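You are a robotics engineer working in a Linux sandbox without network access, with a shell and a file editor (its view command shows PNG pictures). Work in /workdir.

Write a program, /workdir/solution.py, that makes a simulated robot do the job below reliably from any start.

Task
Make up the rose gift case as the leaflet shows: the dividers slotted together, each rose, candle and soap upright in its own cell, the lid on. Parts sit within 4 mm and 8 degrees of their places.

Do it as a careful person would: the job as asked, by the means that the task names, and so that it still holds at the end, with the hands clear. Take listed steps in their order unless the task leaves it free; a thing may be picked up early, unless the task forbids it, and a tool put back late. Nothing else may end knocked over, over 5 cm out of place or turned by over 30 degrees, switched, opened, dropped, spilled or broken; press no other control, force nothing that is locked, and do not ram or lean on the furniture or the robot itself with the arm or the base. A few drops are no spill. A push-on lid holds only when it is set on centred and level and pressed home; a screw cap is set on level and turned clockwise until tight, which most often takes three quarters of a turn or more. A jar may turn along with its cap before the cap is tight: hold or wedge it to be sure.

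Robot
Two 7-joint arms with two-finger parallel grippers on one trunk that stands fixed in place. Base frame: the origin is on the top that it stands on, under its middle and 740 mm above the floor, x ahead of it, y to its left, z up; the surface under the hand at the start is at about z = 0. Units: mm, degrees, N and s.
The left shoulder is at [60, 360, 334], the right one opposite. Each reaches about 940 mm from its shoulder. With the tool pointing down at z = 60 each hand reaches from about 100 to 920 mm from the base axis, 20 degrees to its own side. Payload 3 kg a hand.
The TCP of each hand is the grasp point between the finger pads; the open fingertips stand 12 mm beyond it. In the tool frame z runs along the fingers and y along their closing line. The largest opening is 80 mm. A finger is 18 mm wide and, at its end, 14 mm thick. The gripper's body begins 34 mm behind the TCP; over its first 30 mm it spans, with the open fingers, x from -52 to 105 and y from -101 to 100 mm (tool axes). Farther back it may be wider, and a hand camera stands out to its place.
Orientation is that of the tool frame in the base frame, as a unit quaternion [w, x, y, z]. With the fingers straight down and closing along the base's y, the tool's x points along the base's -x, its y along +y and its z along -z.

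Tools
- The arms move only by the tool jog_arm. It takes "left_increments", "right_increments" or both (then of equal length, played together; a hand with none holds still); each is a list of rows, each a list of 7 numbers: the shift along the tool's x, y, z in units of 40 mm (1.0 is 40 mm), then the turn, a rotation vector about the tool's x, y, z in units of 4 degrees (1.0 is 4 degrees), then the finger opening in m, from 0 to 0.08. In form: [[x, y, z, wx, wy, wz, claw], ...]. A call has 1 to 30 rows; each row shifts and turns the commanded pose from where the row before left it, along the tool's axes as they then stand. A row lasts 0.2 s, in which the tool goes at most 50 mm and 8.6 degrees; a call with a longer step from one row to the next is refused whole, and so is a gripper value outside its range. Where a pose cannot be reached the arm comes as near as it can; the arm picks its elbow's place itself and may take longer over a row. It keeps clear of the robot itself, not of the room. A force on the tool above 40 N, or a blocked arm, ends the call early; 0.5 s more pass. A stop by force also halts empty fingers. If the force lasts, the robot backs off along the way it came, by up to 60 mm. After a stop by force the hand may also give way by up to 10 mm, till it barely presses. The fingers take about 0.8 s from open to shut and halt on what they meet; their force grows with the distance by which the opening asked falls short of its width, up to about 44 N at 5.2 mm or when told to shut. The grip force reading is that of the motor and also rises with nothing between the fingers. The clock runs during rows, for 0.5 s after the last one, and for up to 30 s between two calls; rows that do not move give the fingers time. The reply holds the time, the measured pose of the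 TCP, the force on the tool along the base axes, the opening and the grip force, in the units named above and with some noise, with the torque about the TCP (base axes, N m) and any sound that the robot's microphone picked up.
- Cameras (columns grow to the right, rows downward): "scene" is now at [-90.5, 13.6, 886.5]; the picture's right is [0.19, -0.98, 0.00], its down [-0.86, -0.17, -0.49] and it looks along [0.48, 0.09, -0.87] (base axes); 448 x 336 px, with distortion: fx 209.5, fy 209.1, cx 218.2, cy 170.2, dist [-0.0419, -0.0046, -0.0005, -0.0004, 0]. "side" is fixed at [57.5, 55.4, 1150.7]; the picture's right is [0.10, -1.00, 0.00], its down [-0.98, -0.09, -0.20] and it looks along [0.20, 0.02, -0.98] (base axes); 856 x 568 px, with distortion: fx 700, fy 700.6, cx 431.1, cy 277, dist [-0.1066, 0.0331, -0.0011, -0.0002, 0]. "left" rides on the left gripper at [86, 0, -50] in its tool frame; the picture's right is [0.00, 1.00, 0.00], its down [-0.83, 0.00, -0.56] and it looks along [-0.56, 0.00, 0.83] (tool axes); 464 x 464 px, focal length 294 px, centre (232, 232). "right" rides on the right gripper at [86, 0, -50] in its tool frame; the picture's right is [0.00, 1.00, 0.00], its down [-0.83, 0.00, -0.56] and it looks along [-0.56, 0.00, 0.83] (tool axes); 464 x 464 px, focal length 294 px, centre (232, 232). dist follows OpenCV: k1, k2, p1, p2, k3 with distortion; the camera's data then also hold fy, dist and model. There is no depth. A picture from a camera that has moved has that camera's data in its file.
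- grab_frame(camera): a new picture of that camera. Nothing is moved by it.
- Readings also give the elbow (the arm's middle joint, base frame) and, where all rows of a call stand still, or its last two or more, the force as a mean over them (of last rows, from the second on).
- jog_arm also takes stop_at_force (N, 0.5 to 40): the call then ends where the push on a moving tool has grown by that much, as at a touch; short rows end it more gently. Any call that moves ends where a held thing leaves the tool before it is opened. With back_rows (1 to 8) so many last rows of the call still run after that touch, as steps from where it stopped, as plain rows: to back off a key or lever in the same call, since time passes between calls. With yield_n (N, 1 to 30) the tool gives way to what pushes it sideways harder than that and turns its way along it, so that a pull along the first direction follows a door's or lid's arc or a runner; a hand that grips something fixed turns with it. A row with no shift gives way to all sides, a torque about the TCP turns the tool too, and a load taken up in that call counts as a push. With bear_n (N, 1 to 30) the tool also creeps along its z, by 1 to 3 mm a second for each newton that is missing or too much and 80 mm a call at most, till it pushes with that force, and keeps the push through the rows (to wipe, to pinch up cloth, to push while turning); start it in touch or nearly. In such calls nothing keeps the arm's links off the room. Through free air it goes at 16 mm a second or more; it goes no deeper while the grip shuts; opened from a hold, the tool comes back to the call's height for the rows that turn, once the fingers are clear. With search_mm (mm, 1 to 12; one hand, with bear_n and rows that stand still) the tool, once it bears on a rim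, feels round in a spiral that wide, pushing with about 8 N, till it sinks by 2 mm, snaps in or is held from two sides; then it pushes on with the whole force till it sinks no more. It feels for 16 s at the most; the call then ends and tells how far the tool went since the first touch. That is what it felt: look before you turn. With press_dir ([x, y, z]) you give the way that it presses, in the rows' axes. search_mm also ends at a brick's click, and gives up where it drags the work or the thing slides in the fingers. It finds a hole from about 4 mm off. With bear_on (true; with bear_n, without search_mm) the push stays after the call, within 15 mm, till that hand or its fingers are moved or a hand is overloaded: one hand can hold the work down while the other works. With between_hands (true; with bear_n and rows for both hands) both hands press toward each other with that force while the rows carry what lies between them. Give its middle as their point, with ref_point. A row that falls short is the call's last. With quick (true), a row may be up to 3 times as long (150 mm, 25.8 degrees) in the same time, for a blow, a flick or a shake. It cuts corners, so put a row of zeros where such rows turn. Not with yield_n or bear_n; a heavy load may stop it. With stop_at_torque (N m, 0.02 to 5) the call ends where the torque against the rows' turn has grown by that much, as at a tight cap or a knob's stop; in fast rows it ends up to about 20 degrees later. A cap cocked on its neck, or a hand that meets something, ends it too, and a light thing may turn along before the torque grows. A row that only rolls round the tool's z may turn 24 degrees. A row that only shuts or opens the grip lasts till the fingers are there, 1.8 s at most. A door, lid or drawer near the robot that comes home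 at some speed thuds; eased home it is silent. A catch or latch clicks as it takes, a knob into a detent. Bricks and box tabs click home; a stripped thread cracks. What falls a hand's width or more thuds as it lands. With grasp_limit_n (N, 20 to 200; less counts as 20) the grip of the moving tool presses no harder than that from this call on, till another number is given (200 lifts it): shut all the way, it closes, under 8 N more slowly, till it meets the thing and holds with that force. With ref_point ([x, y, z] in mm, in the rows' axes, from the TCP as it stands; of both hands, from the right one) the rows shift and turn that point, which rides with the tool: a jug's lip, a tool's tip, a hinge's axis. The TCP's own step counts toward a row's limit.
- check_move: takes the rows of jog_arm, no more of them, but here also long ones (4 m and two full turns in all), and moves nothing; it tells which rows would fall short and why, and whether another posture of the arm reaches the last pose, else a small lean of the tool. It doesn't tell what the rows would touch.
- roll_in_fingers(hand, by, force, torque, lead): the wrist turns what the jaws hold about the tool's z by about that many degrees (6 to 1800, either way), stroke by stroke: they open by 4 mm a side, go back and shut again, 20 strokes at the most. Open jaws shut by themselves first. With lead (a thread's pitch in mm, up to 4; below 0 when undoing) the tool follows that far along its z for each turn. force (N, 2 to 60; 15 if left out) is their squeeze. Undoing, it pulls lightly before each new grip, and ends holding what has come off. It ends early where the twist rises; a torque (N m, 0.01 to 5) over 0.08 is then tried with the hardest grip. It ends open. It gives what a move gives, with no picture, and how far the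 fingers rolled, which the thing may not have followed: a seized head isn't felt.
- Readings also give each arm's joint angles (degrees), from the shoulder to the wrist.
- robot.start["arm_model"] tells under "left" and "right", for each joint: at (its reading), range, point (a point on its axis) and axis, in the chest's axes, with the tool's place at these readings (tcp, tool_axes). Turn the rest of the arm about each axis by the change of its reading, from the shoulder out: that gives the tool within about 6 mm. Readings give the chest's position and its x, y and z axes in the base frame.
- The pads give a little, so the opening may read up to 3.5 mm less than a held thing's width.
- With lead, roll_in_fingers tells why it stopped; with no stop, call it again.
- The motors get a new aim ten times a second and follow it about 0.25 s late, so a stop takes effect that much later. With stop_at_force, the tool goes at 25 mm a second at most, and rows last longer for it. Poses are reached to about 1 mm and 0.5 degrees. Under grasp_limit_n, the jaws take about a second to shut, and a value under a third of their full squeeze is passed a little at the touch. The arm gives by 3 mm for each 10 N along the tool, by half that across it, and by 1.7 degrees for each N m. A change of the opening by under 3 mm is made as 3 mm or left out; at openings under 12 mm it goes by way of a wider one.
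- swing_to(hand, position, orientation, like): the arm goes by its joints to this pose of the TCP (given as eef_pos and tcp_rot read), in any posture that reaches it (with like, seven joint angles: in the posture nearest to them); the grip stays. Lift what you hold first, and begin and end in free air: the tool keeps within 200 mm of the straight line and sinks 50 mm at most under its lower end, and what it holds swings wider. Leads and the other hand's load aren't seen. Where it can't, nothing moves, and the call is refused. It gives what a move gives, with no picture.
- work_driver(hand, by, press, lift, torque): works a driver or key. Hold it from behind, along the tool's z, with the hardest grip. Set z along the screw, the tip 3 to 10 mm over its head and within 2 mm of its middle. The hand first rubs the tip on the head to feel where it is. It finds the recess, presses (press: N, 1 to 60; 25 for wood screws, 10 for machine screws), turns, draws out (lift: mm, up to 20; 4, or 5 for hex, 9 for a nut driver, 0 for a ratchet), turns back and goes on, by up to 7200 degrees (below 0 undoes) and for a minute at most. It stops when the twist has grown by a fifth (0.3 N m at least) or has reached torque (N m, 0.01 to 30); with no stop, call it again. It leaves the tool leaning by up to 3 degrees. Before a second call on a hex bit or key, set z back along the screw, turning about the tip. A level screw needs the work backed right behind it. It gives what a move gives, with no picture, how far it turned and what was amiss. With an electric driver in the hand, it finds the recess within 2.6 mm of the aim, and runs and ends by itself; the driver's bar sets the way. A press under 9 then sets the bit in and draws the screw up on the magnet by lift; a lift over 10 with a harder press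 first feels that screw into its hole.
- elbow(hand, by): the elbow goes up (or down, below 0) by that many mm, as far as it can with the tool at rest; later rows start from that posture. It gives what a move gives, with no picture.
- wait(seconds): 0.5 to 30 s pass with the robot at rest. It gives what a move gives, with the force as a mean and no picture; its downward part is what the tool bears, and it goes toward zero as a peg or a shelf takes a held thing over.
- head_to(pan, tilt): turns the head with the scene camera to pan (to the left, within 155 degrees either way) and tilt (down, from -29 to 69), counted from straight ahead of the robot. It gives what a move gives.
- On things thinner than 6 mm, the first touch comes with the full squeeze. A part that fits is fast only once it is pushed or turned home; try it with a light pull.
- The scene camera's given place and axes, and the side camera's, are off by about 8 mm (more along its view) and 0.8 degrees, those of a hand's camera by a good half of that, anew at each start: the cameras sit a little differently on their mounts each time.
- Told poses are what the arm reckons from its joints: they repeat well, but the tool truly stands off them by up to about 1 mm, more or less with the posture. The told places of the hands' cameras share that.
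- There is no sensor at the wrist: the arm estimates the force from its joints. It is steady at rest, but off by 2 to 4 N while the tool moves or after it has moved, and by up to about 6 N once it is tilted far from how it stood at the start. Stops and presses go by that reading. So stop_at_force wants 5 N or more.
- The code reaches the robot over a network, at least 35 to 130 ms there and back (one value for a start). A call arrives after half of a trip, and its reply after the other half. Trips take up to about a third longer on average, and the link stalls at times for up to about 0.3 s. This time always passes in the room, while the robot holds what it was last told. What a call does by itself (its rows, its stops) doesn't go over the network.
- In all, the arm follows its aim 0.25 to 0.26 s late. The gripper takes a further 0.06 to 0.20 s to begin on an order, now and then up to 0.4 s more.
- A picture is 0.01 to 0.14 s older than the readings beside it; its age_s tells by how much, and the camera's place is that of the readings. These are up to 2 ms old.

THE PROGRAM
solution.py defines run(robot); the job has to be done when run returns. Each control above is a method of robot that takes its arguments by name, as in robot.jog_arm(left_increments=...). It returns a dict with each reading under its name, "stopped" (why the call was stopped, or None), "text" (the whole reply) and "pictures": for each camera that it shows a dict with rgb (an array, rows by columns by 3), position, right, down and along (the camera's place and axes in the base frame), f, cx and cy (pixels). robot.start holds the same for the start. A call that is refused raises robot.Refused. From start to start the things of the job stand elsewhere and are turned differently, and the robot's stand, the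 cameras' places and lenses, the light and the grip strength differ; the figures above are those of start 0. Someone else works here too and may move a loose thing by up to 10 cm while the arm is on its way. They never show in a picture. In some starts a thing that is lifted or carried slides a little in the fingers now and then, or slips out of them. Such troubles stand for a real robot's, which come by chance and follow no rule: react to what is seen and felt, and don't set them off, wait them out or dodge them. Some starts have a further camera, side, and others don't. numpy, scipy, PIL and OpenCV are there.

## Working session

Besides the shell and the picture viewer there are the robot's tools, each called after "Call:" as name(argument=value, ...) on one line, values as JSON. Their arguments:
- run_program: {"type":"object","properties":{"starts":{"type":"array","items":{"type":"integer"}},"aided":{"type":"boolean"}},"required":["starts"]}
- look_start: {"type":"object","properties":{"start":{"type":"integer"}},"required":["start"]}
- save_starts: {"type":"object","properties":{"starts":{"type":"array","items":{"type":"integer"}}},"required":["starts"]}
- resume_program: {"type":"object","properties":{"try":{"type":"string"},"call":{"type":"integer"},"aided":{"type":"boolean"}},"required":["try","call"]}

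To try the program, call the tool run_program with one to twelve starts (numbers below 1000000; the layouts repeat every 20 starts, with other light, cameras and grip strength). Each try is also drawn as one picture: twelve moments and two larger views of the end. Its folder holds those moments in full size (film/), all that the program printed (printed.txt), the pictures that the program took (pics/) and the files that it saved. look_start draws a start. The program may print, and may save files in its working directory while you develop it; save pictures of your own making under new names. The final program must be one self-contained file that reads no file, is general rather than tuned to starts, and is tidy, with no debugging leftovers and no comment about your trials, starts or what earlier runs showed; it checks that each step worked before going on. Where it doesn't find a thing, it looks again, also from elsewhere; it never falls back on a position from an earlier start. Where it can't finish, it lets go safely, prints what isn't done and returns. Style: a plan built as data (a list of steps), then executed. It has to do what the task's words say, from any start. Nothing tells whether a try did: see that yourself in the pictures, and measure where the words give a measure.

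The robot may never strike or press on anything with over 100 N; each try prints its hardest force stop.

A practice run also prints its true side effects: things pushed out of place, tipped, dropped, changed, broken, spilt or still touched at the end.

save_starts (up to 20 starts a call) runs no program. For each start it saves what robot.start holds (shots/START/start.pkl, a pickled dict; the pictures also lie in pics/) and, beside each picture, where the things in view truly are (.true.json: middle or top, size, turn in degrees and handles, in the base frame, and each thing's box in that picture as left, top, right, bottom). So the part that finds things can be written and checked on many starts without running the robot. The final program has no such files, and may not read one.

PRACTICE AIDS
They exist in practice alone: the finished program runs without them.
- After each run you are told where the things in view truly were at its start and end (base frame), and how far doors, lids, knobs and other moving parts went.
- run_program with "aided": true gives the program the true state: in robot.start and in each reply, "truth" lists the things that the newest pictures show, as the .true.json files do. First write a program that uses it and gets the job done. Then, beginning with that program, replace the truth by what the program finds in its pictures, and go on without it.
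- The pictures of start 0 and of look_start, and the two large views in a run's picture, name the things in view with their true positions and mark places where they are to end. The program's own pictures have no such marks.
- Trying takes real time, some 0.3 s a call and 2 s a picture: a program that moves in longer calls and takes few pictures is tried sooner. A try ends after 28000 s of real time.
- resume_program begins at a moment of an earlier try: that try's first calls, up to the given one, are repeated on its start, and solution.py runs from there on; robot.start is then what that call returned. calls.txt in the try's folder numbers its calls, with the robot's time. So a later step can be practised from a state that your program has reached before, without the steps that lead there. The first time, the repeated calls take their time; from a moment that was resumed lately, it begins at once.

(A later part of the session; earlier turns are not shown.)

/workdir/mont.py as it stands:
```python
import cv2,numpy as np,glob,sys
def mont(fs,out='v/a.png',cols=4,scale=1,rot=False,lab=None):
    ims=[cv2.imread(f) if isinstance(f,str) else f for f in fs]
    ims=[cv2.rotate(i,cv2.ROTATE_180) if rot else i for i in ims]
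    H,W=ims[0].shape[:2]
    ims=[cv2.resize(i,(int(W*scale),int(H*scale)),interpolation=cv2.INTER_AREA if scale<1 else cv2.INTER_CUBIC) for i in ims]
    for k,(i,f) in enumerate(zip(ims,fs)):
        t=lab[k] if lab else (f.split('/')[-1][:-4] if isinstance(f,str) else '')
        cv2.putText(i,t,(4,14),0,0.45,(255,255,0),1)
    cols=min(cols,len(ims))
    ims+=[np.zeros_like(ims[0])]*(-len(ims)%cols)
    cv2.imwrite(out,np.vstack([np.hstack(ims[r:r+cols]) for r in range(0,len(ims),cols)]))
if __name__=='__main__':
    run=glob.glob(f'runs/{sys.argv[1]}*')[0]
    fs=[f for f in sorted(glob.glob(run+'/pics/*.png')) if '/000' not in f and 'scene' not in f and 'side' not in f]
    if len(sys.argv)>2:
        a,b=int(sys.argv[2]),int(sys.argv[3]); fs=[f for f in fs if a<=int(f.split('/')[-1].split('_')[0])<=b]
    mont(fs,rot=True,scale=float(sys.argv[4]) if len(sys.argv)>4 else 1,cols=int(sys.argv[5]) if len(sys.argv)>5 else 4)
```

```bash
cd /workdir && cat src/d_vision.py
```

```text
# ---------------------------------------------------------------- pictures

TINTS = {  # 100 log(red / green) and 100 log(blue / green), which shade does not change
    'wood': (17, -27), 'mat': (21, -16), 'wax': (4, -14), 'white': (0, -2), 'slate': (-3, 10),
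    'purple': (23, 43), 'red': (70, 10), 'green': (-30, -45), 'gold': (25, -60)}
BODY_TINTS = {'red rose': ('red',), 'white rose': ('white', 'wax'), 'candle': ('wax', 'white'), 'soap': ('purple',)}
FOOT_TINTS = {'red rose': ('green',), 'white rose': ('green',), 'candle': ('gold',), 'soap': ()}


def blurred(picture):
    return cv2.GaussianBlur(picture['rgb'].astype(np.float32), (0, 0), 0.7)


def tint_of(rgb):
    return 100 * np.log((rgb[..., ::2] + 4) / (rgb[..., 1:2] + 4))


def sample(image, pixels):
    """The values of an image at some pixels, 0 outside it."""
    grid = np.ascontiguousarray(pixels, np.float32)
    grid = grid.reshape(len(grid), -1, 2)
    return cv2.remap(image, grid, None, cv2.INTER_LINEAR).reshape(pixels.shape[:-1] + image.shape[2:])


class View:
    """A picture from the camera on a hand."""

    def __init__(self, picture, arm):
        self.arm, self.tool, self.width = arm, arm.tool, arm.width
        self.told = pose(picture['position'], np.array([picture[axis] for axis in ('right', 'down', 'along')]).T)
        self.focal, self.centre = picture['f'], np.array([picture['cx'], picture['cy']]) - 0.5
        self.rgb = blurred(picture)
        self.blue = self.rgb[..., 2].copy()
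        self.gold = 30 * (np.sqrt(self.rgb[..., 1] + 4) - np.sqrt(self.blue + 4))
        self.tint = tint_of(self.rgb)
        self.refresh()

    def refresh(self):
        """Applies what is known of the camera's true place and colour cast."""
        self.camera = self.told @ small_pose(self.arm.lens)
        self.eye = self.camera[:3, 3]
        gaps = norm(self.tint[..., None, :] - np.float32(self.arm.cast + np.array(list(TINTS.values()))))
        self.labels = gaps.argmin(-1).astype(np.uint8)
        fingers = self.covered([carry(self.tool, box_corners([box])) for box in finger_boxes(self.width)], 8)
        self.free = 1 - fingers

    def pixels(self, points):
        """Pixels of points that are given in the camera's frame."""
        return self.centre + self.focal * points[..., :2] / np.maximum(points[..., 2:], 1.0)

    def project(self, points):
        return self.pixels(carry(inverse(self.camera), points))

    def covered(self, solids, margin):
        """The pixels that some convex solids, given by their points, cover."""
        mask = np.zeros(self.blue.shape, np.uint8)
        for solid in solids:
            hull = cv2.convexHull(self.project(solid).clip(-4000, 4000).astype(np.int32))
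            cv2.fillConvexPoly(mask, hull, 1)
            cv2.polylines(mask, [hull], True, 1, 2 * margin + 1)
        return mask.astype(np.float32)

    def mask(self, *tints):
        return np.isin(self.labels, [list(TINTS).index(name) for name in tints]).astype(np.float32)

    def shows(self, points):
        return sample(self.free, self.project(np.atleast_2d(points))) > 0.99


def colour_cast(views):
    """How far a camera shifts the tints, judged by the table top."""
    tints, cast = np.vstack([view.tint[::4, ::4].reshape(-1, 2) for view in views]), np.zeros(2)
    for _ in range(6):
        offsets = np.vstack([tints - TINTS['wood'], tints - TINTS['mat']])
        cast = np.median(offsets[norm(offsets - cast) < 6], axis=0)
    return cast


class Chart:
    """A grid over the table, onto which pictures are laid."""

    def __init__(self, step, low=(90.0, -800.0), high=(720.0, 800.0)):
        self.step = step
        self.places = np.stack(np.meshgrid(*(np.arange(a, b, step) for a, b in zip(low, high)), indexing='ij'), -1)

    def lay(self, views, image_of, z):
        """The mean of some images over a level plane, and where any of them shows it."""
        points = np.dstack([self.places, np.full(self.places.shape[:2], z)])
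        total, count = np.zeros((2,) + points.shape[:2], np.float32)
        for view in views:
            pixels = view.project(points)
            weight = sample(view.free, pixels)
            total += weight * sample(image_of(view), pixels)
            count += weight
        return total / np.maximum(count, 1e-3), np.minimum(count, 1)

    def mean_over(self, layer, points):
        """For each place, the mean of a layer over some points laid out around that place."""
        cells = np.round(points[:, :2] / self.step).astype(int)
        reach = np.abs(cells).max(0)
        kernel = np.zeros(2 * reach + 1, np.float32)
        np.add.at(kernel, tuple((cells + reach).T), 1 / len(points))
        return cv2.filter2D(layer, -1, kernel, borderType=cv2.BORDER_CONSTANT)

    def best_places(self, rate, yaws, count=1, apart=25.0):
        """The level frames that rate highest, with their ratings; `rate` gives a layer for each rotation."""
        ratings = np.array([rate(turn(2, yaw)) for yaw in yaws])
        best, found = ratings.max(0), []
        for _ in range(count):
            cell = np.unravel_index(best.argmax(), best.shape)
            found.append((best[cell], pose([*self.places[cell], 0], turn(2, yaws[ratings[:, *cell].argmax()]))))
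            best[norm(self.places - self.places[cell]) < apart] = -np.inf
        return found


# ---------------------------------------------------------------- fitting parts with straight edges

def make_marks(points, along, outward, ridge=0.0):
    """Points on an edge of a part, each with the edge's direction and the way to its darker side.

    With a width as `ridge` they lie on a bright line instead."""
    points = np.atleast_2d(points)
    return np.c_[points, np.tile([*along, *outward, ridge], (len(points), 1))]


def rectangle_marks(half, z, sign=1, ridge=0.0):
    ends = corners(half, z)
    return np.vstack([make_marks(line_points(a, b, 4)[2:-2], unit(b - a), sign * np.cross(unit(b - a), UP), ridge)
                      for a, b in zip(np.roll(ends, 1, axis=0), ends)])


def match_marks(view, image, free, seen, marks, reach):
    """Searches an image across each mark; `seen` is the part's pose in the camera's frame.

    Returns which marks are in sight, which of them were found, where, and their normals."""
    points, along, outward, ridge = np.split(marks, [3, 6, 9], axis=1)
    local = carry(seen, points)
    pixels = view.pixels(local)
    normals = unit(view.pixels(carry(seen, points + 0.5 * along)) - pixels)[:, ::-1] * [1, -1]
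    normals[np.sum((view.pixels(carry(seen, points + 0.5 * outward)) - pixels) * normals, 1) < 0] *= -1
    offsets = np.arange(-reach, reach + 0.1, 0.25)

    def profile(shift):
        return sample(image, pixels[:, None] + (offsets + shift)[..., None] * normals[:, None])

    half = np.maximum(ridge * view.focal / np.maximum(local[:, 2:], 30) / 2, 1.0)
    crest = (profile(1 - half) + profile(half - 1) - profile(-1 - half) - profile(half + 1)) / 2
    strength = np.where(ridge > 0, crest, profile(-1.0) - profile(1.0))
    best = strength.argmax(1)
    middle = np.clip(best, 1, len(offsets) - 2)
    before, peak, after = (strength[np.arange(len(best)), middle + k] for k in (-1, 0, 1))
    shifts = offsets[middle] + 0.125 * (before - after) / np.minimum(before - 2 * peak + after, -1e-6)
    shown = (local[:, 2] > 20) & (sample(free, pixels + np.array([-4, 4])[:, None, None] * normals).min(0) > 0.99)
    return shown, shown & (best == middle) & (peak > 6), pixels + shifts[:, None] * normals, normals


@dataclass
class Fit:
    values: np.ndarray
    shown: np.ndarray  # for each view and mark, whether the mark is in sight
    met: np.ndarray  # and whether it lies on an edge

    def shares(self):
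        return self.met.sum(1) / np.maximum(self.shown.sum(1), 1)


def fit_marks(views, channel, marks, seen, spread, reaches, hidden=()):
    """Fits some values, which start at 0 and may be off by `spread`, so that marks lie on the edges seen.

    `seen(values, view)` is the part's pose in that view's camera frame."""
    values, spread = np.zeros(len(spread)), np.array(spread, float)
    frees = [view.free * (1 - view.covered(hidden, 2)) for view in views]

    def errors(x):
        return [np.sum((view.pixels(carry(seen(x, view), marks[:, :3])) - pixels) * normals, 1)
                for view, (_, _, pixels, normals) in zip(views, matches)]

    for reach in reaches:
        matches = [match_marks(view, getattr(view, channel), free, seen(values, view), marks, reach)
                   for view, free in zip(views, frees)]
        used = np.concatenate([match[1] for match in matches])
        for _ in range(4):
            error = np.concatenate(errors(values))
            slopes = np.array([np.concatenate(errors(values + 0.01 * axis)) - error
                               for axis in np.eye(len(values))]) / 0.01
            weighted = slopes * used / (1 + (error / (0.25 * reach + 0.2)) ** 2)
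            values = values - np.linalg.solve(weighted @ slopes.T + np.diag(spread ** -2.0),
                                              weighted @ error + values * spread ** -2.0)
    return Fit(values, np.array([match[0] for match in matches]),
               np.array([match[1] for match in matches]) & (np.abs(errors(values)) < 1.5))


def level_change(values):
    """A pose from a shift in x and y and a turn about z."""
    return pose([values[0], values[1], 0], turn(2, values[2]))


CASE_MARKS = np.vstack([rectangle_marks(CASE_RIM, CASE_TOP), rectangle_marks(CASE_INSIDE, CASE_TOP, -1)])
LID_MARKS = np.vstack([rectangle_marks(LID_FRAME, z, ridge=2.5) for z in (3.2, LID_TOP - 1.8)])


def spot_case(views):
    """Where the case about is, by its white rim."""
    chart = Chart(3.0)
    blue, _ = chart.lay(views, lambda view: view.blue / (cv2.blur(view.blue, (41, 41)) + 10), CASE_TOP)
    inside, rim, outside = (ring_points(np.add(CASE_INSIDE, grown), 0, 2) for grown in (-9, 3.5, 13))

    def rate(rot):
        return 3 * chart.mean_over(blue, rim @ rot.T) - chart.mean_over(blue, np.vstack([inside, outside, outside])
                                                                         @ rot.T) * 3

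    return chart.best_places(rate, np.arange(0, 180, 3))[0][1]


def fit_case(views, frame, hidden=()):
    fit = fit_marks(views, 'blue', CASE_MARKS, lambda x, view: inverse(view.camera) @ frame @ level_change(x),
                    [20, 20, 10], (8, 4, 2, 2), hidden)
    return frame @ level_change(fit.values), fit


def fit_lens(views, frame):
    """Fits the case's place together with the error of the camera's mounting."""
    lens = views[0].arm.lens

    def seen(x, view):
        return inverse(view.told @ small_pose(lens + x[3:])) @ frame @ level_change(x)

    fit = fit_marks(views, 'blue', CASE_MARKS, seen, [20, 20, 10, 6, 6, 10, 1, 1, 1], (14, 10, 7, 5, 3, 2, 2))
    return frame @ level_change(fit.values), lens + fit.values[3:], fit


def spot_leaflet(views):
    """Where the leaflet's foot is, by its edge against the table."""
    chart = Chart(4.0, high=(760.0, 800.0))
    paper, seen = chart.lay(views, lambda view: view.mask('white', 'wax', 'slate'), 0)
    paper = (paper - 0.5) * seen
    sheet = sheet_points((12, LEAFLET_HALF - 4), 0, 4)
    beside = np.vstack([sheet_points((12, 10), 0, 4) + (16, side * (LEAFLET_HALF + 22), 0) for side in (1, -1)])

    def rate(rot):
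        return (chart.mean_over(paper, (sheet + (14, 0, 0)) @ rot.T) - 0.2 * chart.mean_over(paper, beside @ rot.T)
                - chart.mean_over(paper, (sheet * (0.5, 1, 1) - (8, 0, 0)) @ rot.T))

    return chart.best_places(rate, np.arange(-20, 21, 2))[0]


def spot_lid(views, z):
    """Where the lid about is, by its gold frame and knob, if it stands at that height."""
    chart = Chart(3.0)
    ridges, _ = chart.lay(views, lambda view: cv2.blur(view.gold, (3, 3)) - cv2.blur(view.gold, (15, 15)), z + LID_TOP)
    gold, _ = chart.lay(views, lambda view: view.mask('gold'), z + KNOB_TOP - 5)
    knob = chart.mean_over(gold, sheet_points((6, 6), 0, 3))
    frame = ring_points(LID_FRAME, 0, 2)
    rating, place = chart.best_places(lambda rot: chart.mean_over(ridges.clip(-10, 20), frame @ rot.T) / 15 + knob,
                                      np.arange(0, 180, 3))[0]
    return rating, shifted(place, z * UP)


def fit_lid(views, frame, spread, reaches=(10, 7, 4, 3, 2)):
    fit = fit_marks(views, 'gold', LID_MARKS, lambda x, view: inverse(view.camera) @ frame @ small_pose(x),
                    spread, reaches)
    return frame @ small_pose(fit.values), fit


def divider_marks(kind):
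    """The marks along a divider's top edge and, as the last six, across its two ends."""
    half = DIVIDERS[kind] - DIVIDER_BEVEL
    line = line_points((4 - half, 0, DIVIDER_HEIGHT), (half - 4, 0, DIVIDER_HEIGHT), 2.5)
    return np.vstack([make_marks(line, (1, 0, 0), (0, 1, 0), DIVIDER_THICKNESS)]
                     + [make_marks([(end * half, y, DIVIDER_HEIGHT) for y in (-0.4, 0, 0.4)], (0, 1, 0), (end, 0, 0))
                        for end in (-1, 1)])


def spot_dividers(views, kind, z, hidden):
    """Where dividers about are, by their top edges, if they stand at that height; `hidden` are solids to skip."""
    def ridges(view):
        light = np.log(view.blue + 10)
        crests = cv2.morphologyEx(light, cv2.MORPH_TOPHAT, np.ones((9, 9), np.uint8))
        return cv2.blur(np.minimum(crests, 0.5) * (1 - view.covered(hidden, 3)), (3, 3))

    chart = Chart(2.5, high=(560.0, 800.0))
    layer, _ = chart.lay(views, ridges, z + DIVIDER_HEIGHT)
    half = DIVIDERS[kind]
    line = line_points((-half, 0, 0), (half, 0, 0), 1)
    beyond = np.vstack([line_points((end * (half + 3), 0, 0), (end * (half + 20), 0, 0), 1) for end in (-1, 1)])
    found = chart.best_places(lambda rot: chart.mean_over(layer, line @ rot.T)
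                              - 0.3 * chart.mean_over(layer, beyond @ rot.T), np.arange(0, 180, 2), count=3)
    return [shifted(frame, z * UP) for rating, frame in found if rating > 0.12]


def fit_divider(views, kind, frame):
    """The pose of a divider that stands level near a pose, or None."""
    marks = divider_marks(kind)
    for used, reaches in ((marks[:-6], (7, 4, 2)), (marks, (10, 5, 2, 2))):
        fit = fit_marks(views, 'blue', used, lambda x, view: inverse(view.camera) @ frame @ level_change(x),
                        [10, 10, 5], reaches)
        frame = frame @ level_change(fit.values)
    ends = fit.met[:, -6:].reshape(-1, 2, 3).any((0, 2))
    in_sight = fit.shown[:, -6:].reshape(-1, 2, 3).any((0, 2))
    found = fit.met.sum() > max(0.82 * fit.shown.sum(), 20) and ends.any() and (ends == in_sight).all()
    return frame if found else None


# ---------------------------------------------------------------- fitting round parts

def spread_directions(count):
    heights = 1 - (np.arange(count) + 0.5) * 2 / count
    return turn(2, np.arange(count) * 137.508)[:, :, 0] * np.sqrt(1 - heights ** 2)[:, None] + heights[:, None] * UP


AXES = np.vstack([UP, spread_directions(900)])
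STANDING_FIRST = 0.08 * (AXES[:, 2] < 1) + 0.15 * (AXES[:, 2] < -0.2)


def standing_along(axis, middle):
    """The frame of a round part with that axis and that middle."""
    rot = Rotation.align_vectors([axis], [UP])[0].as_matrix()
    return pose(middle - WAIST * axis, rot)


def outline(view, kind, middle, hidden=()):
    """Planes through the camera that touch a round part near a place: rows of a normal and an offset."""
    sight = middle - view.eye
    across = standing_along(unit(sight), middle)[:3, :2].T
    rays, radii = turn(2, np.arange(0, 360, 6))[:, :2, 0], np.arange(0, 42, 0.4)
    pixels = view.project(middle + radii[:, None] * (rays @ across)[:, None])
    own = BODY_TINTS[kind] + FOOT_TINTS[kind]
    inside = sample(view.mask(*own), pixels)
    banded = sample(view.mask(*FOOT_TINTS[kind]), pixels)
    last = np.cumsum((inside + 2.5 * banded)[:, :-12] - 0.5, 1).argmax(1)
    others = view.mask(*{'red', 'purple', 'green'} - set(own))
    clear = sample(view.free * (1 - view.covered(hidden, 2)) * (1 - others), pixels) > 0.7
    each = np.arange(len(rays))
    good = (last > 15) & (last < len(radii) - 14) & clear[each, last] & clear[each, last + 7]
    good &= inside[each, last + 7] < 0.5
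    extents = np.where(good, (radii[last] + 0.2) * (rays @ rays.T), -np.inf)
    farthest = extents.argmax(1)
    sure = (good & np.roll(good, 1) & np.roll(good, -1))[farthest] & (np.sum(rays * rays[farthest], 1) > 0.75)
    normals = unit(rays[sure] @ across * norm(sight) - extents.max(1)[sure, None] * unit(sight))
    return np.c_[normals, normals @ view.eye]


def overhang(kind, cosines, above=0.0):
    """How far a round part, above some height, reaches from its middle at these cosines to its axis."""
    heights, radii = PROFILES[kind].T
    cosines = np.clip(cosines, -1, 1)[..., None]
    return ((np.maximum(heights, above) - WAIST) * cosines + radii * np.sqrt(1 - cosines ** 2)).max(-1)


def body_share(views, kind, frame, z):
    """How much of a round part's side shows its body's tint at a height, or 0.5 if none of it is in sight."""
    shares = [0.5]
    normals = circle_points(1, 0, 24) @ frame[:3, :3].T
    points = carry(frame, z * UP) + normals * np.interp(z, *PROFILES[kind].T)
    for view in views:
        facing = view.shows(points) & (np.sum(unit(view.eye - points) * normals, 1) > 0.35)
        shares += list(sample(view.mask(*BODY_TINTS[kind]), view.project(points))[facing])
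    return np.mean(shares)


def fit_round(views, kind, middle, axes=AXES, bias=STANDING_FIRST, hidden=(), ground=(0.0, MAT_TOP)):
    """The frame of a round part near a place, and its misfit in mm.

    `bias` counts against each of the axes; `ground` is the range of heights on which the part may rest."""
    frame, misfit = None, np.inf
    for _ in range(2):
        planes = np.vstack([outline(view, kind, middle, hidden) for view in views])
        count = len(planes)
        if count < 20:
            return None, np.inf
        planes = np.vstack([planes] + [(0, 0, -1, -ground[0])] * 6)
        normals, room = planes[:, :3], planes[:, 3] - planes[:, :3] @ middle
        most = overhang(kind, axes @ normals.T)
        least = overhang(kind, axes @ normals.T, above=9.0 * bool(FOOT_TINTS[kind]))  # a foot in shade is missed
        least[:, count:] = most[:, count:]
        most[:, count:] += ground[1] - ground[0]
        likeliest = np.where(np.arange(len(planes)) < count, most - 0.2 * (most - least), np.nan)
        shifts = np.zeros((len(axes), 3))
        for step in range(7):
            spans = room - shifts @ normals.T
            errors = spans - np.clip(spans, least, most)
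            errors += 0.35 * np.nan_to_num(spans - errors - likeliest)
            weights = 1 / (1 + errors ** 2 * (step > 0))
            weighted = weights[..., None] * normals
            shifts += np.linalg.solve(weighted.transpose(0, 2, 1) @ normals + 0.02 * np.eye(3),
                                      np.einsum('anj,an->aj', weighted, errors)[..., None])[..., 0]
        costs = bias - np.log(weights).mean(1)
        rated = []
        for k in distinct(axes, costs):
            frame = standing_along(axes[k], middle + shifts[k])
            banded = body_share(views, kind, frame, 8) - body_share(views, kind, frame, 28)
            rated.append((costs[k] + 0.3 * banded * bool(FOOT_TINTS[kind]), k))
        best = min(rated)[1]
        middle = middle + shifts[best]
        frame, misfit = standing_along(axes[best], middle), np.percentile(np.abs(errors[best]), 75)
    return frame, misfit


def distinct(axes, costs, count=4):
    """The cheapest axes that lie well apart."""
    costs, found = costs.copy(), []
    while len(found) < count and np.isfinite(costs).any():
        found.append(costs.argmin())
        costs[axes @ axes[found[-1]] > 0.8] = np.inf
    return found


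def spot_rounds(views, hidden):
    """The kinds and rough middles of the round parts that some views show, outside some solids."""
    chart, found = Chart(3.0), []
    disc = np.vstack([circle_points(radius, 0, 12) for radius in (3, 7, 11, 14)])
    halo = circle_points(36, 0, 40)
    for kind in ('red rose', 'soap', 'candle'):
        tints = BODY_TINTS[kind] + ('green',) * (kind != 'soap')
        layer, _ = chart.lay(views, lambda view: view.mask(*tints) * (1 - view.covered(hidden, 2)), WAIST + 8)
        rating = chart.mean_over(layer, disc) - 0.7 * chart.mean_over(layer, halo)
        for value, frame in chart.best_places(lambda _: rating, [0], count=7, apart=32):
            middle = frame[:3, 3] + (WAIST + 6) * UP
            if value > 0.45:
                found.append((pale_kind(views, middle) if kind == 'candle' else kind, middle))
    return found


def pale_kind(views, middle):
    """Whether a pale part is a candle or the white rose."""
    tints = []
    for view in views:
        points = middle + 14 * spread_directions(200)
        pixels = view.project(points)
        usable = (view.shows(points) & (sample(view.mask('white', 'wax'), pixels) > 0.99)
                  & (sample(view.blue, pixels) < 235))
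        tints += list(sample(view.tint, pixels)[usable, 1] - view.arm.cast[1])
    return 'white rose' if tints and np.median(tints) > -8 else 'candle'
```

```bash
cd /workdir && cat src/f_job.py src/z_dev.py dev.py sh.py
```

```text
# ---------------------------------------------------------------- the plan

@dataclass(frozen=True)
class Step:
    """One part, the hand that sets it, and its place in the case in cells from the middle."""
    kind: str
    hand: str
    cell: tuple = (0, 0)

    def __str__(self):
        return self.kind if self.kind == 'lid' else f'{self.kind} at {self.cell}'

    def frame(self, case):
        z = LID_SEAT if self.kind == 'lid' else CASE_FLOOR
        return case.frame @ pose([*CELL * self.cell, z], turn(2, 90 * (self.kind == 'short divider')))


LID_SEAT = 12.0
PLAN = [
    Step('long divider', 'left', (0, 0.5)), Step('long divider', 'left', (0, -0.5)),
    Step('short divider', 'right', (0.5, 0)), Step('short divider', 'right', (-0.5, 0)),
    Step('candle', 'right', (1, 0)), Step('candle', 'right', (-1, 0)),
    Step('soap', 'right', (0, 1)), Step('soap', 'right', (0, -1)),
    Step('white rose', 'right', (0, 0)),
    Step('red rose', 'right', (1, 1)), Step('red rose', 'right', (1, -1)),
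    Step('red rose', 'right', (-1, 1)), Step('red rose', 'right', (-1, -1)),
    Step('lid', 'left'),
]


# ---------------------------------------------------------------- doing it

ROUND_GRIP = CASE_TOP + 1.5 + FINGERTIP - CASE_FLOOR  # the height of the grip at which the fingers clear the dividers
HOVER = 55.0


def over(tool, height=HOVER):
    """The way straight down to a pose."""
    return [shifted(tool, height * UP), tool]


def toward(tool, distance=HOVER):
    """The way along the fingers to a pose."""
    return [shifted(tool, -distance * unit(tool[:3, 2] - 0.5 * UP)), tool]


class Job:
    def __init__(self, robot):
        self.arms = {name: Arm(robot, name) for name in ('left', 'right')}
        self.arms['left'].other, self.arms['right'].other = self.arms['right'], self.arms['left']
        self.scene = Scene()
        self.working = None
        self.held = None  # the thing in the working hand, and the tool's pose in its frame

    def use(self, name):
        """Makes one arm the working one, with the other out of its way."""
        arm = self.arms[name]
        if arm is not self.working:
            self.park(arm.other)
            self.working = arm
        return arm

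    def park(self, arm):
        arm.reach([pose((350, arm.side * 470, 340), pointing_down(arm.side * 20))], self.scene.clutter())

    def prepare(self):
        scene, surveys = self.scene, {}
        for arm in self.arms.values():
            arm.move(shifted(arm.aim, [min(0, 520 - arm.aim[0, 3]), 0, max(0, 330 - arm.aim[2, 3])]), speed=200)
        for name in ('right', 'left'):
            arm = self.use(name)
            surveys[name] = scene.survey(arm)
            scene.calibrate(arm, surveys[name])
            scene.note_ground(surveys[name])
        scene.note_room()
        scene.note_leaflet(surveys['left'] + surveys['right'])
        scene.note_lid(surveys['left'][:2])
        scene.note_dividers(surveys['left'][:2], 'long divider')
        scene.note_dividers(surveys['right'][:2], 'short divider')
        scene.note_rounds(surveys['right'][:2])

    # ---- what all parts share

    def loose(self, kind):
        return [thing for thing in self.scene.all(kind) if not self.scene.in_case(thing)]

    def come_over(self, arm, thing, way, opening):
        arm.grip(opening)
        arm.reach(way, self.scene.clutter())
        return arm.look()

    def grasp(self, arm, thing, way, force):
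        """Goes in along a way, shuts the fingers and notes the thing as held."""
        arm.move(between(*way, 0.35))
        if arm.feel(way[1][:3, 3] - arm.aim[:3, 3], 10, speed=25) > 2:
            arm.move(way[0])
            raise Trouble(f'the fingers met something on their way to the {thing.kind}')
        arm.settle(way[1], 0.8)
        SNAP(arm, 'at grasp')
        arm.grip(0, grasp_limit_n=force)
        hold = inverse(thing.frame) @ arm.tool
        self.scene.things.remove(thing)
        self.note_hold(arm, thing, hold)

    def note_hold(self, arm, thing, hold):
        self.held = thing, hold
        arm.load = boxes_around(carry(inverse(hold), surface_points(thing.kind)))

    def release(self, arm, opening, way_out):
        thing, hold = self.held
        thing.frame = arm.tool @ inverse(hold)
        self.scene.things.append(thing)
        self.held, arm.load = None, NO_BOXES
        arm.grip(opening)
        arm.move(shifted(arm.aim, way_out), speed=80)

    def hover_over(self, arm, step, hold, turns, opening):
        """Brings the held thing over its place, checking that the case is still there; returns the turn chosen."""
        scene = self.scene
        for _ in range(3):
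            options = self.set_options(arm, step, hold, turns, opening)
            if not options:
                raise Trouble(f'the {arm.name} hand cannot get at the place of the {step}')
            _, way, spin = options[0]
            arm.reach(way, scene.clutter())
            view = arm.look()
            load = carry(arm.tool @ inverse(hold), surface_points(step.kind))
            if scene.track_case([view], [] if step.kind == 'lid' else [load]):
                return spin, view
            arm.move(shifted(arm.aim, 60 * UP))
            scene.find_case(arm)
        raise Trouble('the case does not stay in sight')

    def set_options(self, arm, step, hold, turns, opening):
        place, options = step.frame(self.scene.one('case')), []
        for spin in turns:
            tool = place @ pose(rot=turn(2, spin)) @ hold
            options.append((-0.05 * difference(arm.tool, tool)[1], over(tool, 45 if step.kind in DIVIDERS else 62), spin))
        clutter = self.scene.clutter(*[thing for thing in self.scene.all(*DIVIDERS) if step.kind in PROFILES])
        return arm.best_of(sorted(options, key=lambda option: -option[0]), clutter, opening, gap=0.5, count=4)

    # ---- dividers

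    def divider_holds(self, kind):
        """Ways to hold a divider, with their scores, the best first."""
        half, holds = DIVIDERS[kind], []
        offsets = (18, 45, 60, 72, 0, -45) if kind == 'long divider' else (12, 45, 55, 66, -12, -50)
        for (rank, offset), (depth, flip, pitch) in product(enumerate(offsets),
                                                            product((19, 15, 12, 9, 7), (0, 180), (0, 12, -12, 24))):
            tip = FINGERTIP * np.cos(np.radians(pitch))
            hold = pose(rot=turn(2, flip)) @ pose((-offset, 0, DIVIDER_HEIGHT - depth + tip), pointing_down(0, pitch))
            holds.append((1.5 * depth - 4 * rank - 0.4 * abs(pitch) - 30 * (half - offset > 85), hold))
        return sorted(holds, key=lambda pair: -pair[0])

    def set_divider(self, step):
        scene, arm = self.scene, self.use(step.hand)
        dividers = self.loose(step.kind)
        views = scene.pair_over(arm, np.mean([thing.middle() for thing in dividers], 0) + (50, 0, 0), 290, 90)
        scene.note_dividers(views, step.kind)
        if step.kind == 'long divider':
            scene.note_lid(views)
        else:
            scene.note_rounds(views)
        thing = max(self.loose(step.kind), key=lambda thing: thing.frame[0, 3])
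        options = [(score, over(thing.frame @ hold, 60), hold) for score, hold in self.divider_holds(step.kind)]
        for _, way, hold in arm.best_of(options, scene.clutter(thing), 20, count=8):
            if self.set_options(arm, step, hold, (0, 180), 12):
                break
        else:
            raise Trouble(f'the {arm.name} hand cannot get at the {step.kind}')
        LOG('hold', hold[:3, 3], tilt_of(hold), yaw_of(hold))
        view = self.come_over(arm, thing, way, 20)
        frame = fit_divider([view], step.kind, thing.frame)
        if frame is None:
            raise Trouble(f'the {step.kind} is not where it was')
        LOG('refit', (inverse(thing.frame) @ frame)[:3, 3], yaw_of(inverse(thing.frame) @ frame))
        thing.frame = frame
        self.grasp(arm, thing, over(frame @ hold, 60), 200)
        scene.things.append(Thing('holder', frame))
        _, hold = self.held
        LOG('hold', hold[:3, 3], tilt_of(hold), yaw_of(hold), arm.width)
        rot = hold[:3, :3]
        hold = pose(hold[:3, 3] * (1, 0, 1), Rotation.align_vectors([(0, np.sign(rot[1, 1]), 0)], [rot[:, 1]])[0].as_matrix() @ rot)
        self.note_hold(arm, thing, hold)
        SNAP(arm, 'gripped')
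        arm.move(shifted(arm.aim, 15 * UP), speed=40)
        arm.move(shifted(arm.aim, 45 * UP))
        SNAP(arm, 'lifted')
        spin, view = self.hover_over(arm, step, hold, (0, 180), 12)
        tool = step.frame(scene.one('case')) @ pose(rot=turn(2, spin)) @ hold
        arm.move(shifted(tool, 30 * UP), speed=50)
        arm.settle(shifted(tool, 30 * UP))
        SNAP(arm, 'low')
        LOG('settled', difference(arm.tool, shifted(tool, 30 * UP)))
        left = arm.feel(-30 * UP, 8, speed=12)
        LOG('left', left, arm.force, (inverse(tool) @ arm.tool)[:3, 3])
        SNAP(arm, 'in')
        self.release(arm, 14, 50 * UP)
        scene.track_case(scene.pair_over(arm, scene.one('case').frame[:3, 3] + 30 * UP, 190, 130))

    # ---- round parts

    def set_round(self, step):
        scene, arm = self.scene, self.use(step.hand)
        for _ in range(3):
            rounds = [thing for kind in PROFILES for thing in self.loose(kind)]
            thing = min(self.loose(step.kind), key=lambda thing: tilt_of(thing.frame))
            views = scene.pair_over(arm, thing.middle(), 270, 170)
            scene.note_rounds(views)
            scene.note_ground(views)
            thing = min(self.loose(step.kind), key=lambda other: norm(other.middle() - thing.middle()))
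            if tilt_of(thing.frame) > 0:
                views = views[-1:] + scene.pair_over(arm, thing.middle(), 150, 170)
                frame, misfit = fit_round(views, thing.kind, thing.middle(), hidden=scene.solids('case', 'leaflet'))
                thing.frame = scene.at_rest(frame)
            LOG('round', thing.kind, thing.middle(), tilt_of(thing.frame), thing.frame[:3, 2])
            if tilt_of(thing.frame) < 35:
                break
            self.stand_up(arm, thing, views)
        options = []
        for roll, pitch in product(range(0, 360, 15), (0, 10, -10)):
            hold = pose((ROUND_GRIP + 0.15 * abs(pitch)) * UP, pointing_down(roll, pitch))
            tool = thing.frame @ hold
            options.append((-abs(pitch) - 0.08 * abs(wrap(bearing(-tool[:3, 0]) - bearing(thing.middle() - arm.chain.shoulder))),
                            toward(tool), hold))
        options = arm.best_of(sorted(options, key=lambda option: -option[0]), scene.clutter(thing), 58)
        if not options:
            raise Trouble(f'the {arm.name} hand cannot get at the {step.kind}')
        _, way, hold = options[0]
        self.take_round(arm, thing, hold, views)
        _, hold = self.held
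        diagonal = bearing(CELL) - bearing(-hold[:3, 0])
        turns = [side * bearing(CELL) + flip - bearing(-hold[:3, 0]) for side in (1, -1) for flip in (0, 180)]
        spin, view = self.hover_over(arm, step, hold, turns, 50)
        tool = step.frame(scene.one('case')) @ pose(rot=turn(2, spin)) @ hold
        arm.move(shifted(tool, 36 * UP), speed=70)
        arm.settle(shifted(tool, 36 * UP), 0.7)
        left = arm.feel(-35.5 * UP, 8, speed=20)
        LOG('left', left, arm.force, (inverse(tool) @ arm.tool)[:3, 3])
        SNAP(arm, 'in')
        self.release(arm, 50, 45 * UP)
        scene.track_case(scene.views_of(arm, step.frame(scene.one('case'))[:3, 3] + 30 * UP, [(-15, 0, 170)]))

    def take_round(self, arm, thing, hold, views):
        scene = self.scene
        view = self.come_over(arm, thing, toward(thing.frame @ hold), 58)
        frame, misfit = fit_round(views[-2:] + [view], thing.kind, thing.middle(), thing.frame[None, :3, 2], 0,
                                  scene.solids('case', 'leaflet'))
        if misfit > 2.5:
            raise Trouble(f'the {thing.kind} is not where it was')
        shift = (carry(frame, WAIST * UP) - thing.middle()) * (1, 1, 0)
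        LOG('refit', shift, misfit)
        thing.frame = shifted(thing.frame, shift)
        self.grasp(arm, thing, toward(thing.frame @ hold), 20)
        _, hold = self.held
        LOG('hold', hold[:3, 3], tilt_of(hold), arm.width)
        self.note_hold(arm, thing, hold @ pose((0, -(hold[:3, 3] @ hold[:3, 1]), 0)))
        arm.move(shifted(arm.aim, 15 * UP), speed=50)
        arm.move(shifted(arm.aim, 50 * UP))
        SNAP(arm, 'lifted')

    def free_spots(self, near):
        """Level places with nothing on or near them, the nearest first."""
        scene, disc = self.scene, sheet_points((24, 24), 0, 4)
        flat = np.maximum(scene.chart.mean_over(scene.mat, disc),
                          scene.chart.mean_over(np.float32(scene.wood > 0.5) * (1 - scene.mat), disc)) > 0.97
        spots = np.array([(*place, scene.ground_at(place)) for place in scene.chart.places[::4, ::4][flat[::4, ::4]]])
        gaps = cKDTree(np.vstack([thing.points() for thing in scene.things])[:, :2]).query(spots[:, :2])[0]
        spots = spots[(gaps > 45) & (norm(spots - near) < 330) & (spots[:, 0] < 520)]
        return spots[np.argsort(norm(spots - near))]

    def stand_up(self, arm, thing, views):
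        """Picks a lying part up and sets it on its foot at a free spot."""
        scene, options = self.scene, []
        level = bearing(thing.frame[2, :3] * -1)
        for pitch, flip, height in product(range(-70, 75, 5), (0, 180), (30,)):
            hold = pose(height * UP, pointing_down(level + flip, pitch))
            tool = thing.frame @ hold
            if tool[2, 2] < -0.5:
                options.append((-abs(pitch - 45) * 0.5, toward(tool), hold))
        clutter = scene.clutter(thing)
        for _, way, hold in arm.best_of(sorted(options, key=lambda option: -option[0]), clutter, 58, gap=2, count=6):
            downs = [(0, over(pose(spot, turn(2, bearing(spot - arm.chain.shoulder) + swerve - bearing(-hold[:3, 0]))) @ hold))
                     for spot in self.free_spots(thing.middle()) for swerve in (0, 35, -35, 70, -70)]
            downs = arm.best_of(downs, clutter, 62, gap=4)
            if downs:
                break
        else:
            raise Trouble(f'the {arm.name} hand cannot stand the {thing.kind} up')
        LOG('stand up', tilt_of(hold), tilt_of(way[1]), downs[0][1][1][:3, 3])
        self.take_round(arm, thing, hold, views)
        arm.reach(downs[0][1], scene.clutter())
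        SNAP(arm, 'upright')
        arm.move(shifted(downs[0][1][1], 12 * UP), speed=70)
        left = arm.feel(-13 * UP, 7, speed=12)
        LOG('left', left)
        self.release(arm, 62, -HOVER * unit(arm.tool[:3, 2] - 0.5 * UP))

    # ---- the lid

    def set_lid(self, step):
        scene, arm = self.scene, self.use(step.hand)
        scene.find_case(arm)
        thing = scene.one('lid')
        views = scene.pair_over(arm, thing.middle() + LID_TOP * UP, 260, 120)
        scene.note_lid(views)
        holds = [pose((LID_TOP + 2.5 + FINGERTIP) * UP, pointing_down(roll)) for roll in range(0, 360, 45)]
        options = [(-0.1 * abs(wrap(bearing(-(thing.frame @ hold)[:3, 0]))), over(thing.frame @ hold), hold) for hold in holds]
        for _, way, hold in arm.best_of(sorted(options, key=lambda option: -option[0]), scene.clutter(thing), 45):
            if self.set_options(arm, step, hold, (0, 180), 45):
                break
        view = self.come_over(arm, thing, way, 45)
        thing.frame, fit = fit_lid(views + [view], thing.frame, [3, 3, 3, 2, 2, 3])
        LOG('lid', thing.frame[:3, 3], tilt_of(thing.frame), fit.shares())
        self.grasp(arm, thing, over(thing.frame @ hold), 200)
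        LOG('width', arm.width)
        arm.move(shifted(arm.aim, 15 * UP), speed=40)
        arm.move(shifted(arm.aim, 55 * UP))
        SNAP(arm, 'lifted')
        _, hold = self.held
        spin, view = self.hover_over(arm, step, hold, (0, 180), 45)
        frame, fit = fit_lid([view], view.tool @ inverse(hold), [2, 2, 2, 2, 2, 2])
        LOG('in hand', fit.values, fit.shares(), fit.met.sum())
        hold = inverse(frame) @ view.tool
        self.note_hold(arm, thing, hold)
        tool = step.frame(scene.one('case')) @ pose(rot=turn(2, spin)) @ hold
        arm.move(shifted(tool, 26 * UP), speed=50)
        arm.settle(shifted(tool, 26 * UP))
        SNAP(arm, 'low')
        left = arm.feel(-36 * UP, 10, speed=12)
        LOG('left', left, arm.force, (inverse(tool) @ arm.tool)[:3, 3])
        SNAP(arm, 'in')
        self.release(arm, 45, 50 * UP)
        scene.pair_over(arm, thing.middle() + LID_TOP * UP, 260, 150)


def run(robot):
    job = Job(robot)
    job.prepare()
    LOG(job.scene.room, [(thing.kind, thing.middle().round(), round(tilt_of(thing.frame))) for thing in job.scene.things])
    for step in PLAN:
        LOG('=====', step)
        try:
            (job.set_divider if step.kind in DIVIDERS else job.set_round if step.kind in PROFILES else job.set_lid)(step)
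        except Trouble as trouble:
            LOG('TROUBLE', trouble)
            print(step, trouble)
            if job.held:
                return
    job.park(job.working)


import pickle, time, traceback
np.set_printoptions(linewidth=250, suppress=True, precision=1)
_LOG = open('log.txt', 'w'); _DATA = []; _STATE = dict(n=0, truth=None, t=0, call=0)
def LOG(*a):
    print(*[round(float(x), 2) if isinstance(x, (float, np.floating)) else x for x in a], file=_LOG, flush=True)
def SNAP(arm, tag):
    _STATE['tag'] = tag; arm.look()
class Spy:
    def __init__(s, r): s._r = r; s.start = r.start; s.Refused = r.Refused
    def __getattr__(s, n):
        f = getattr(s._r, n)
        def g(**k):
            _STATE['call'] += 1
            try: o = f(**k)
            except Exception as e:
                LOG('  ##', n, 'REFUSED', e); raise
            h = k.get('hand') or ('left' if 'left_increments' in k else 'right')
            if o.get('truth'): _STATE['truth'] = o['truth']
            if n == 'check_move':
                if 'short' in o['text']: LOG('  ##', n, o['text'][:150])
            elif n not in ('grab_frame', 'wait'):
                LOG('  ##', _STATE['call'], n[:5], h[0], o['time_s'], np.array(o[h + '_eef_pos']), np.round(o[h + '_joint angles']).astype(int), len(k.get(h + '_increments', [])), 'F', np.array(o[h + '_force']), 'w', o[h + '_width'], o['stopped'] or '', o['text'][o['text'].find('sound'):][:60] if 'sound' in o['text'] else '')
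            return o
        return g
_look = Arm.look
def look(self):
    _STATE['truth'] = None
    v = _look(self); tag = _STATE.pop('tag', None) or '/'.join(f.name for f in traceback.extract_stack()[-6:-1] if f.name not in ('run', 'views_of', 'go_look', '<listcomp>'))
    job = _STATE['job']; v.number = len(_DATA)
    _DATA.append(dict(tag=tag, hand=self.name, pic=v.picture, tool=v.tool, width=v.width, lens=self.lens.copy(), cast=self.cast.copy(), truth=_STATE['truth'],
                      things=[(t.kind, t.frame.copy()) for t in job.scene.things], held=job.held and (job.held[0].kind, job.held[1].copy())))
    LOG('  pic', v.number, tag)
    return v
Arm.look = look
_vinit = View.__init__
def vinit(self, picture, arm): self.picture = picture; _vinit(self, picture, arm)
View.__init__ = vinit
_jinit = Job.__init__
def jinit(self, robot): _STATE['job'] = self; _jinit(self, robot)
Job.__init__ = jinit
_run = run
def run(robot):
    t0 = time.process_time()
    try: _run(Spy(robot))
    except BaseException:
        LOG(traceback.format_exc()); print(traceback.format_exc()[-600:])
    finally:
        LOG('cpu', time.process_time() - t0)
        for d in _DATA:
            p = dict(d['pic']); p['rgb'] = cv2.imencode('.png', np.asarray(p['rgb']))[1]; d['pic'] = p
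        pickle.dump(dict(data=_DATA, start={k: v for k, v in robot.start.items() if k != 'pictures'}), open('data.pkl', 'wb'))
import pickle,glob,time,sys
for f in("a_geom","b_motion","c_parts","d_vision","e_scene"): exec(open(f'src/{f}.py').read())
from mont import mont
np.set_printoptions(linewidth=200,suppress=True,precision=2)
class FA:
    def __init__(s): s.lens=np.zeros(6);s.cast=np.zeros(2)
def load(r):
    D=pickle.load(open(r,'rb'));A={'left':FA(),'right':FA()};V={'left':[],'right':[]}
    for d in D['data']:
        a=A[d['hand']];a.tool=d['tool'];a.width=d['width'];v=View(d['pic'],a);v.tag=d['tag'];v.raw=d['pic']['rgb'];V[d['hand']].append(v)
    T={}
    for t in D['truth']: T.setdefault(t['name'],[]).append(t)
    return A,V,T
def tagged(V,*t): return [v for v in V if v.tag in t]
RUNS=sorted(glob.glob('runs/00[56]*/data.pkl'))
def dots(im,v,P,c=(0,255,0),k=1):
    for p in (v.project(P)+.5)*k-.5:
        if abs(p).max()<3000: cv2.circle(im,tuple((p*8).round().astype(int)),4,c,-1,shift=3)
def bgr(v,k=1): return cv2.resize(v.raw[...,::-1],None,fx=k,fy=k,interpolation=cv2.INTER_CUBIC)
def loadcal(r):
    cal=pickle.load(open('v/cal.pkl','rb'));A,V,T=load(r)
    for h in A:
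        A[h].cast,A[h].lens,c=cal[r,h]
        for v in V[h]: v.refresh()
    return A,V,T,c
def crop(v,P,mm,size=300,pts=None):
    c=v.project(np.array(P,float));z=norm(v.eye-P);k=size/(mm*294/z)
    M=np.array([[k,0,size/2-k*c[0]],[0,k,size/2-k*c[1]]]);im=cv2.warpAffine(v.raw[...,::-1],M,(size,size),flags=cv2.INTER_CUBIC)
    if pts is not None:
        for p in (v.project(pts)-c)*k+size/2: cv2.circle(im,tuple((p*8).round().astype(int)),5,(0,255,0),-1,shift=3)
    return im
PAL=np.array([(90,160,210),(60,70,110),(160,255,255),(255,255,255),(200,150,130),(255,60,170),(0,0,255),(0,160,0),(0,140,255)],'u1')
def labcrop(v,P,mm,size=300,pts=None):
    raw=v.raw;v.raw=PAL[v.labels][...,::-1].copy();v.raw[v.free<.5]//=2;im=crop(v,P,mm,size,pts);v.raw=raw;return im
def rep(run):
    D=pickle.load(open(glob.glob(f'runs/{run}/data.pkl')[0],'rb'))
    class L(list):
        def __getitem__(s,k):
            if isinstance(k,slice): return [s[i] for i in range(*k.indices(len(s)))]
            d=list.__getitem__(s,k)
            if 'v' not in d:
                a=FA();a.tool=d['tool'];a.width=d['width'];a.name=d['hand']
                last=[e for e in D['data'] if e['hand']==d['hand']][-1];a.lens=last['lens'];a.cast=last['cast']
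                p=dict(d['pic']);p['rgb']=cv2.imdecode(p['rgb'],1);v=View(p,a);v.raw=p['rgb'];v.tag=d['tag'];v.truth=d['truth'] or [];v.things=[Thing(*t) for t in d['things']];v.held=d['held'];v.n=k;d['v']=v
            return d['v']
    return L(D['data'])
def solids(v,*k): return [t.points() for t in v.things if t.kind in k]
exec(open('dev.py').read())
V=rep(sys.argv[1]);ks=eval(sys.argv[2]);sc=float(sys.argv[3]) if len(sys.argv)>3 else 1
mont([bgr(V[k]) for k in ks],cols=int(sys.argv[4]) if len(sys.argv)>4 else 4,scale=sc,lab=[f'{k} {V[k].tag[-30:]}' for k in ks])
```

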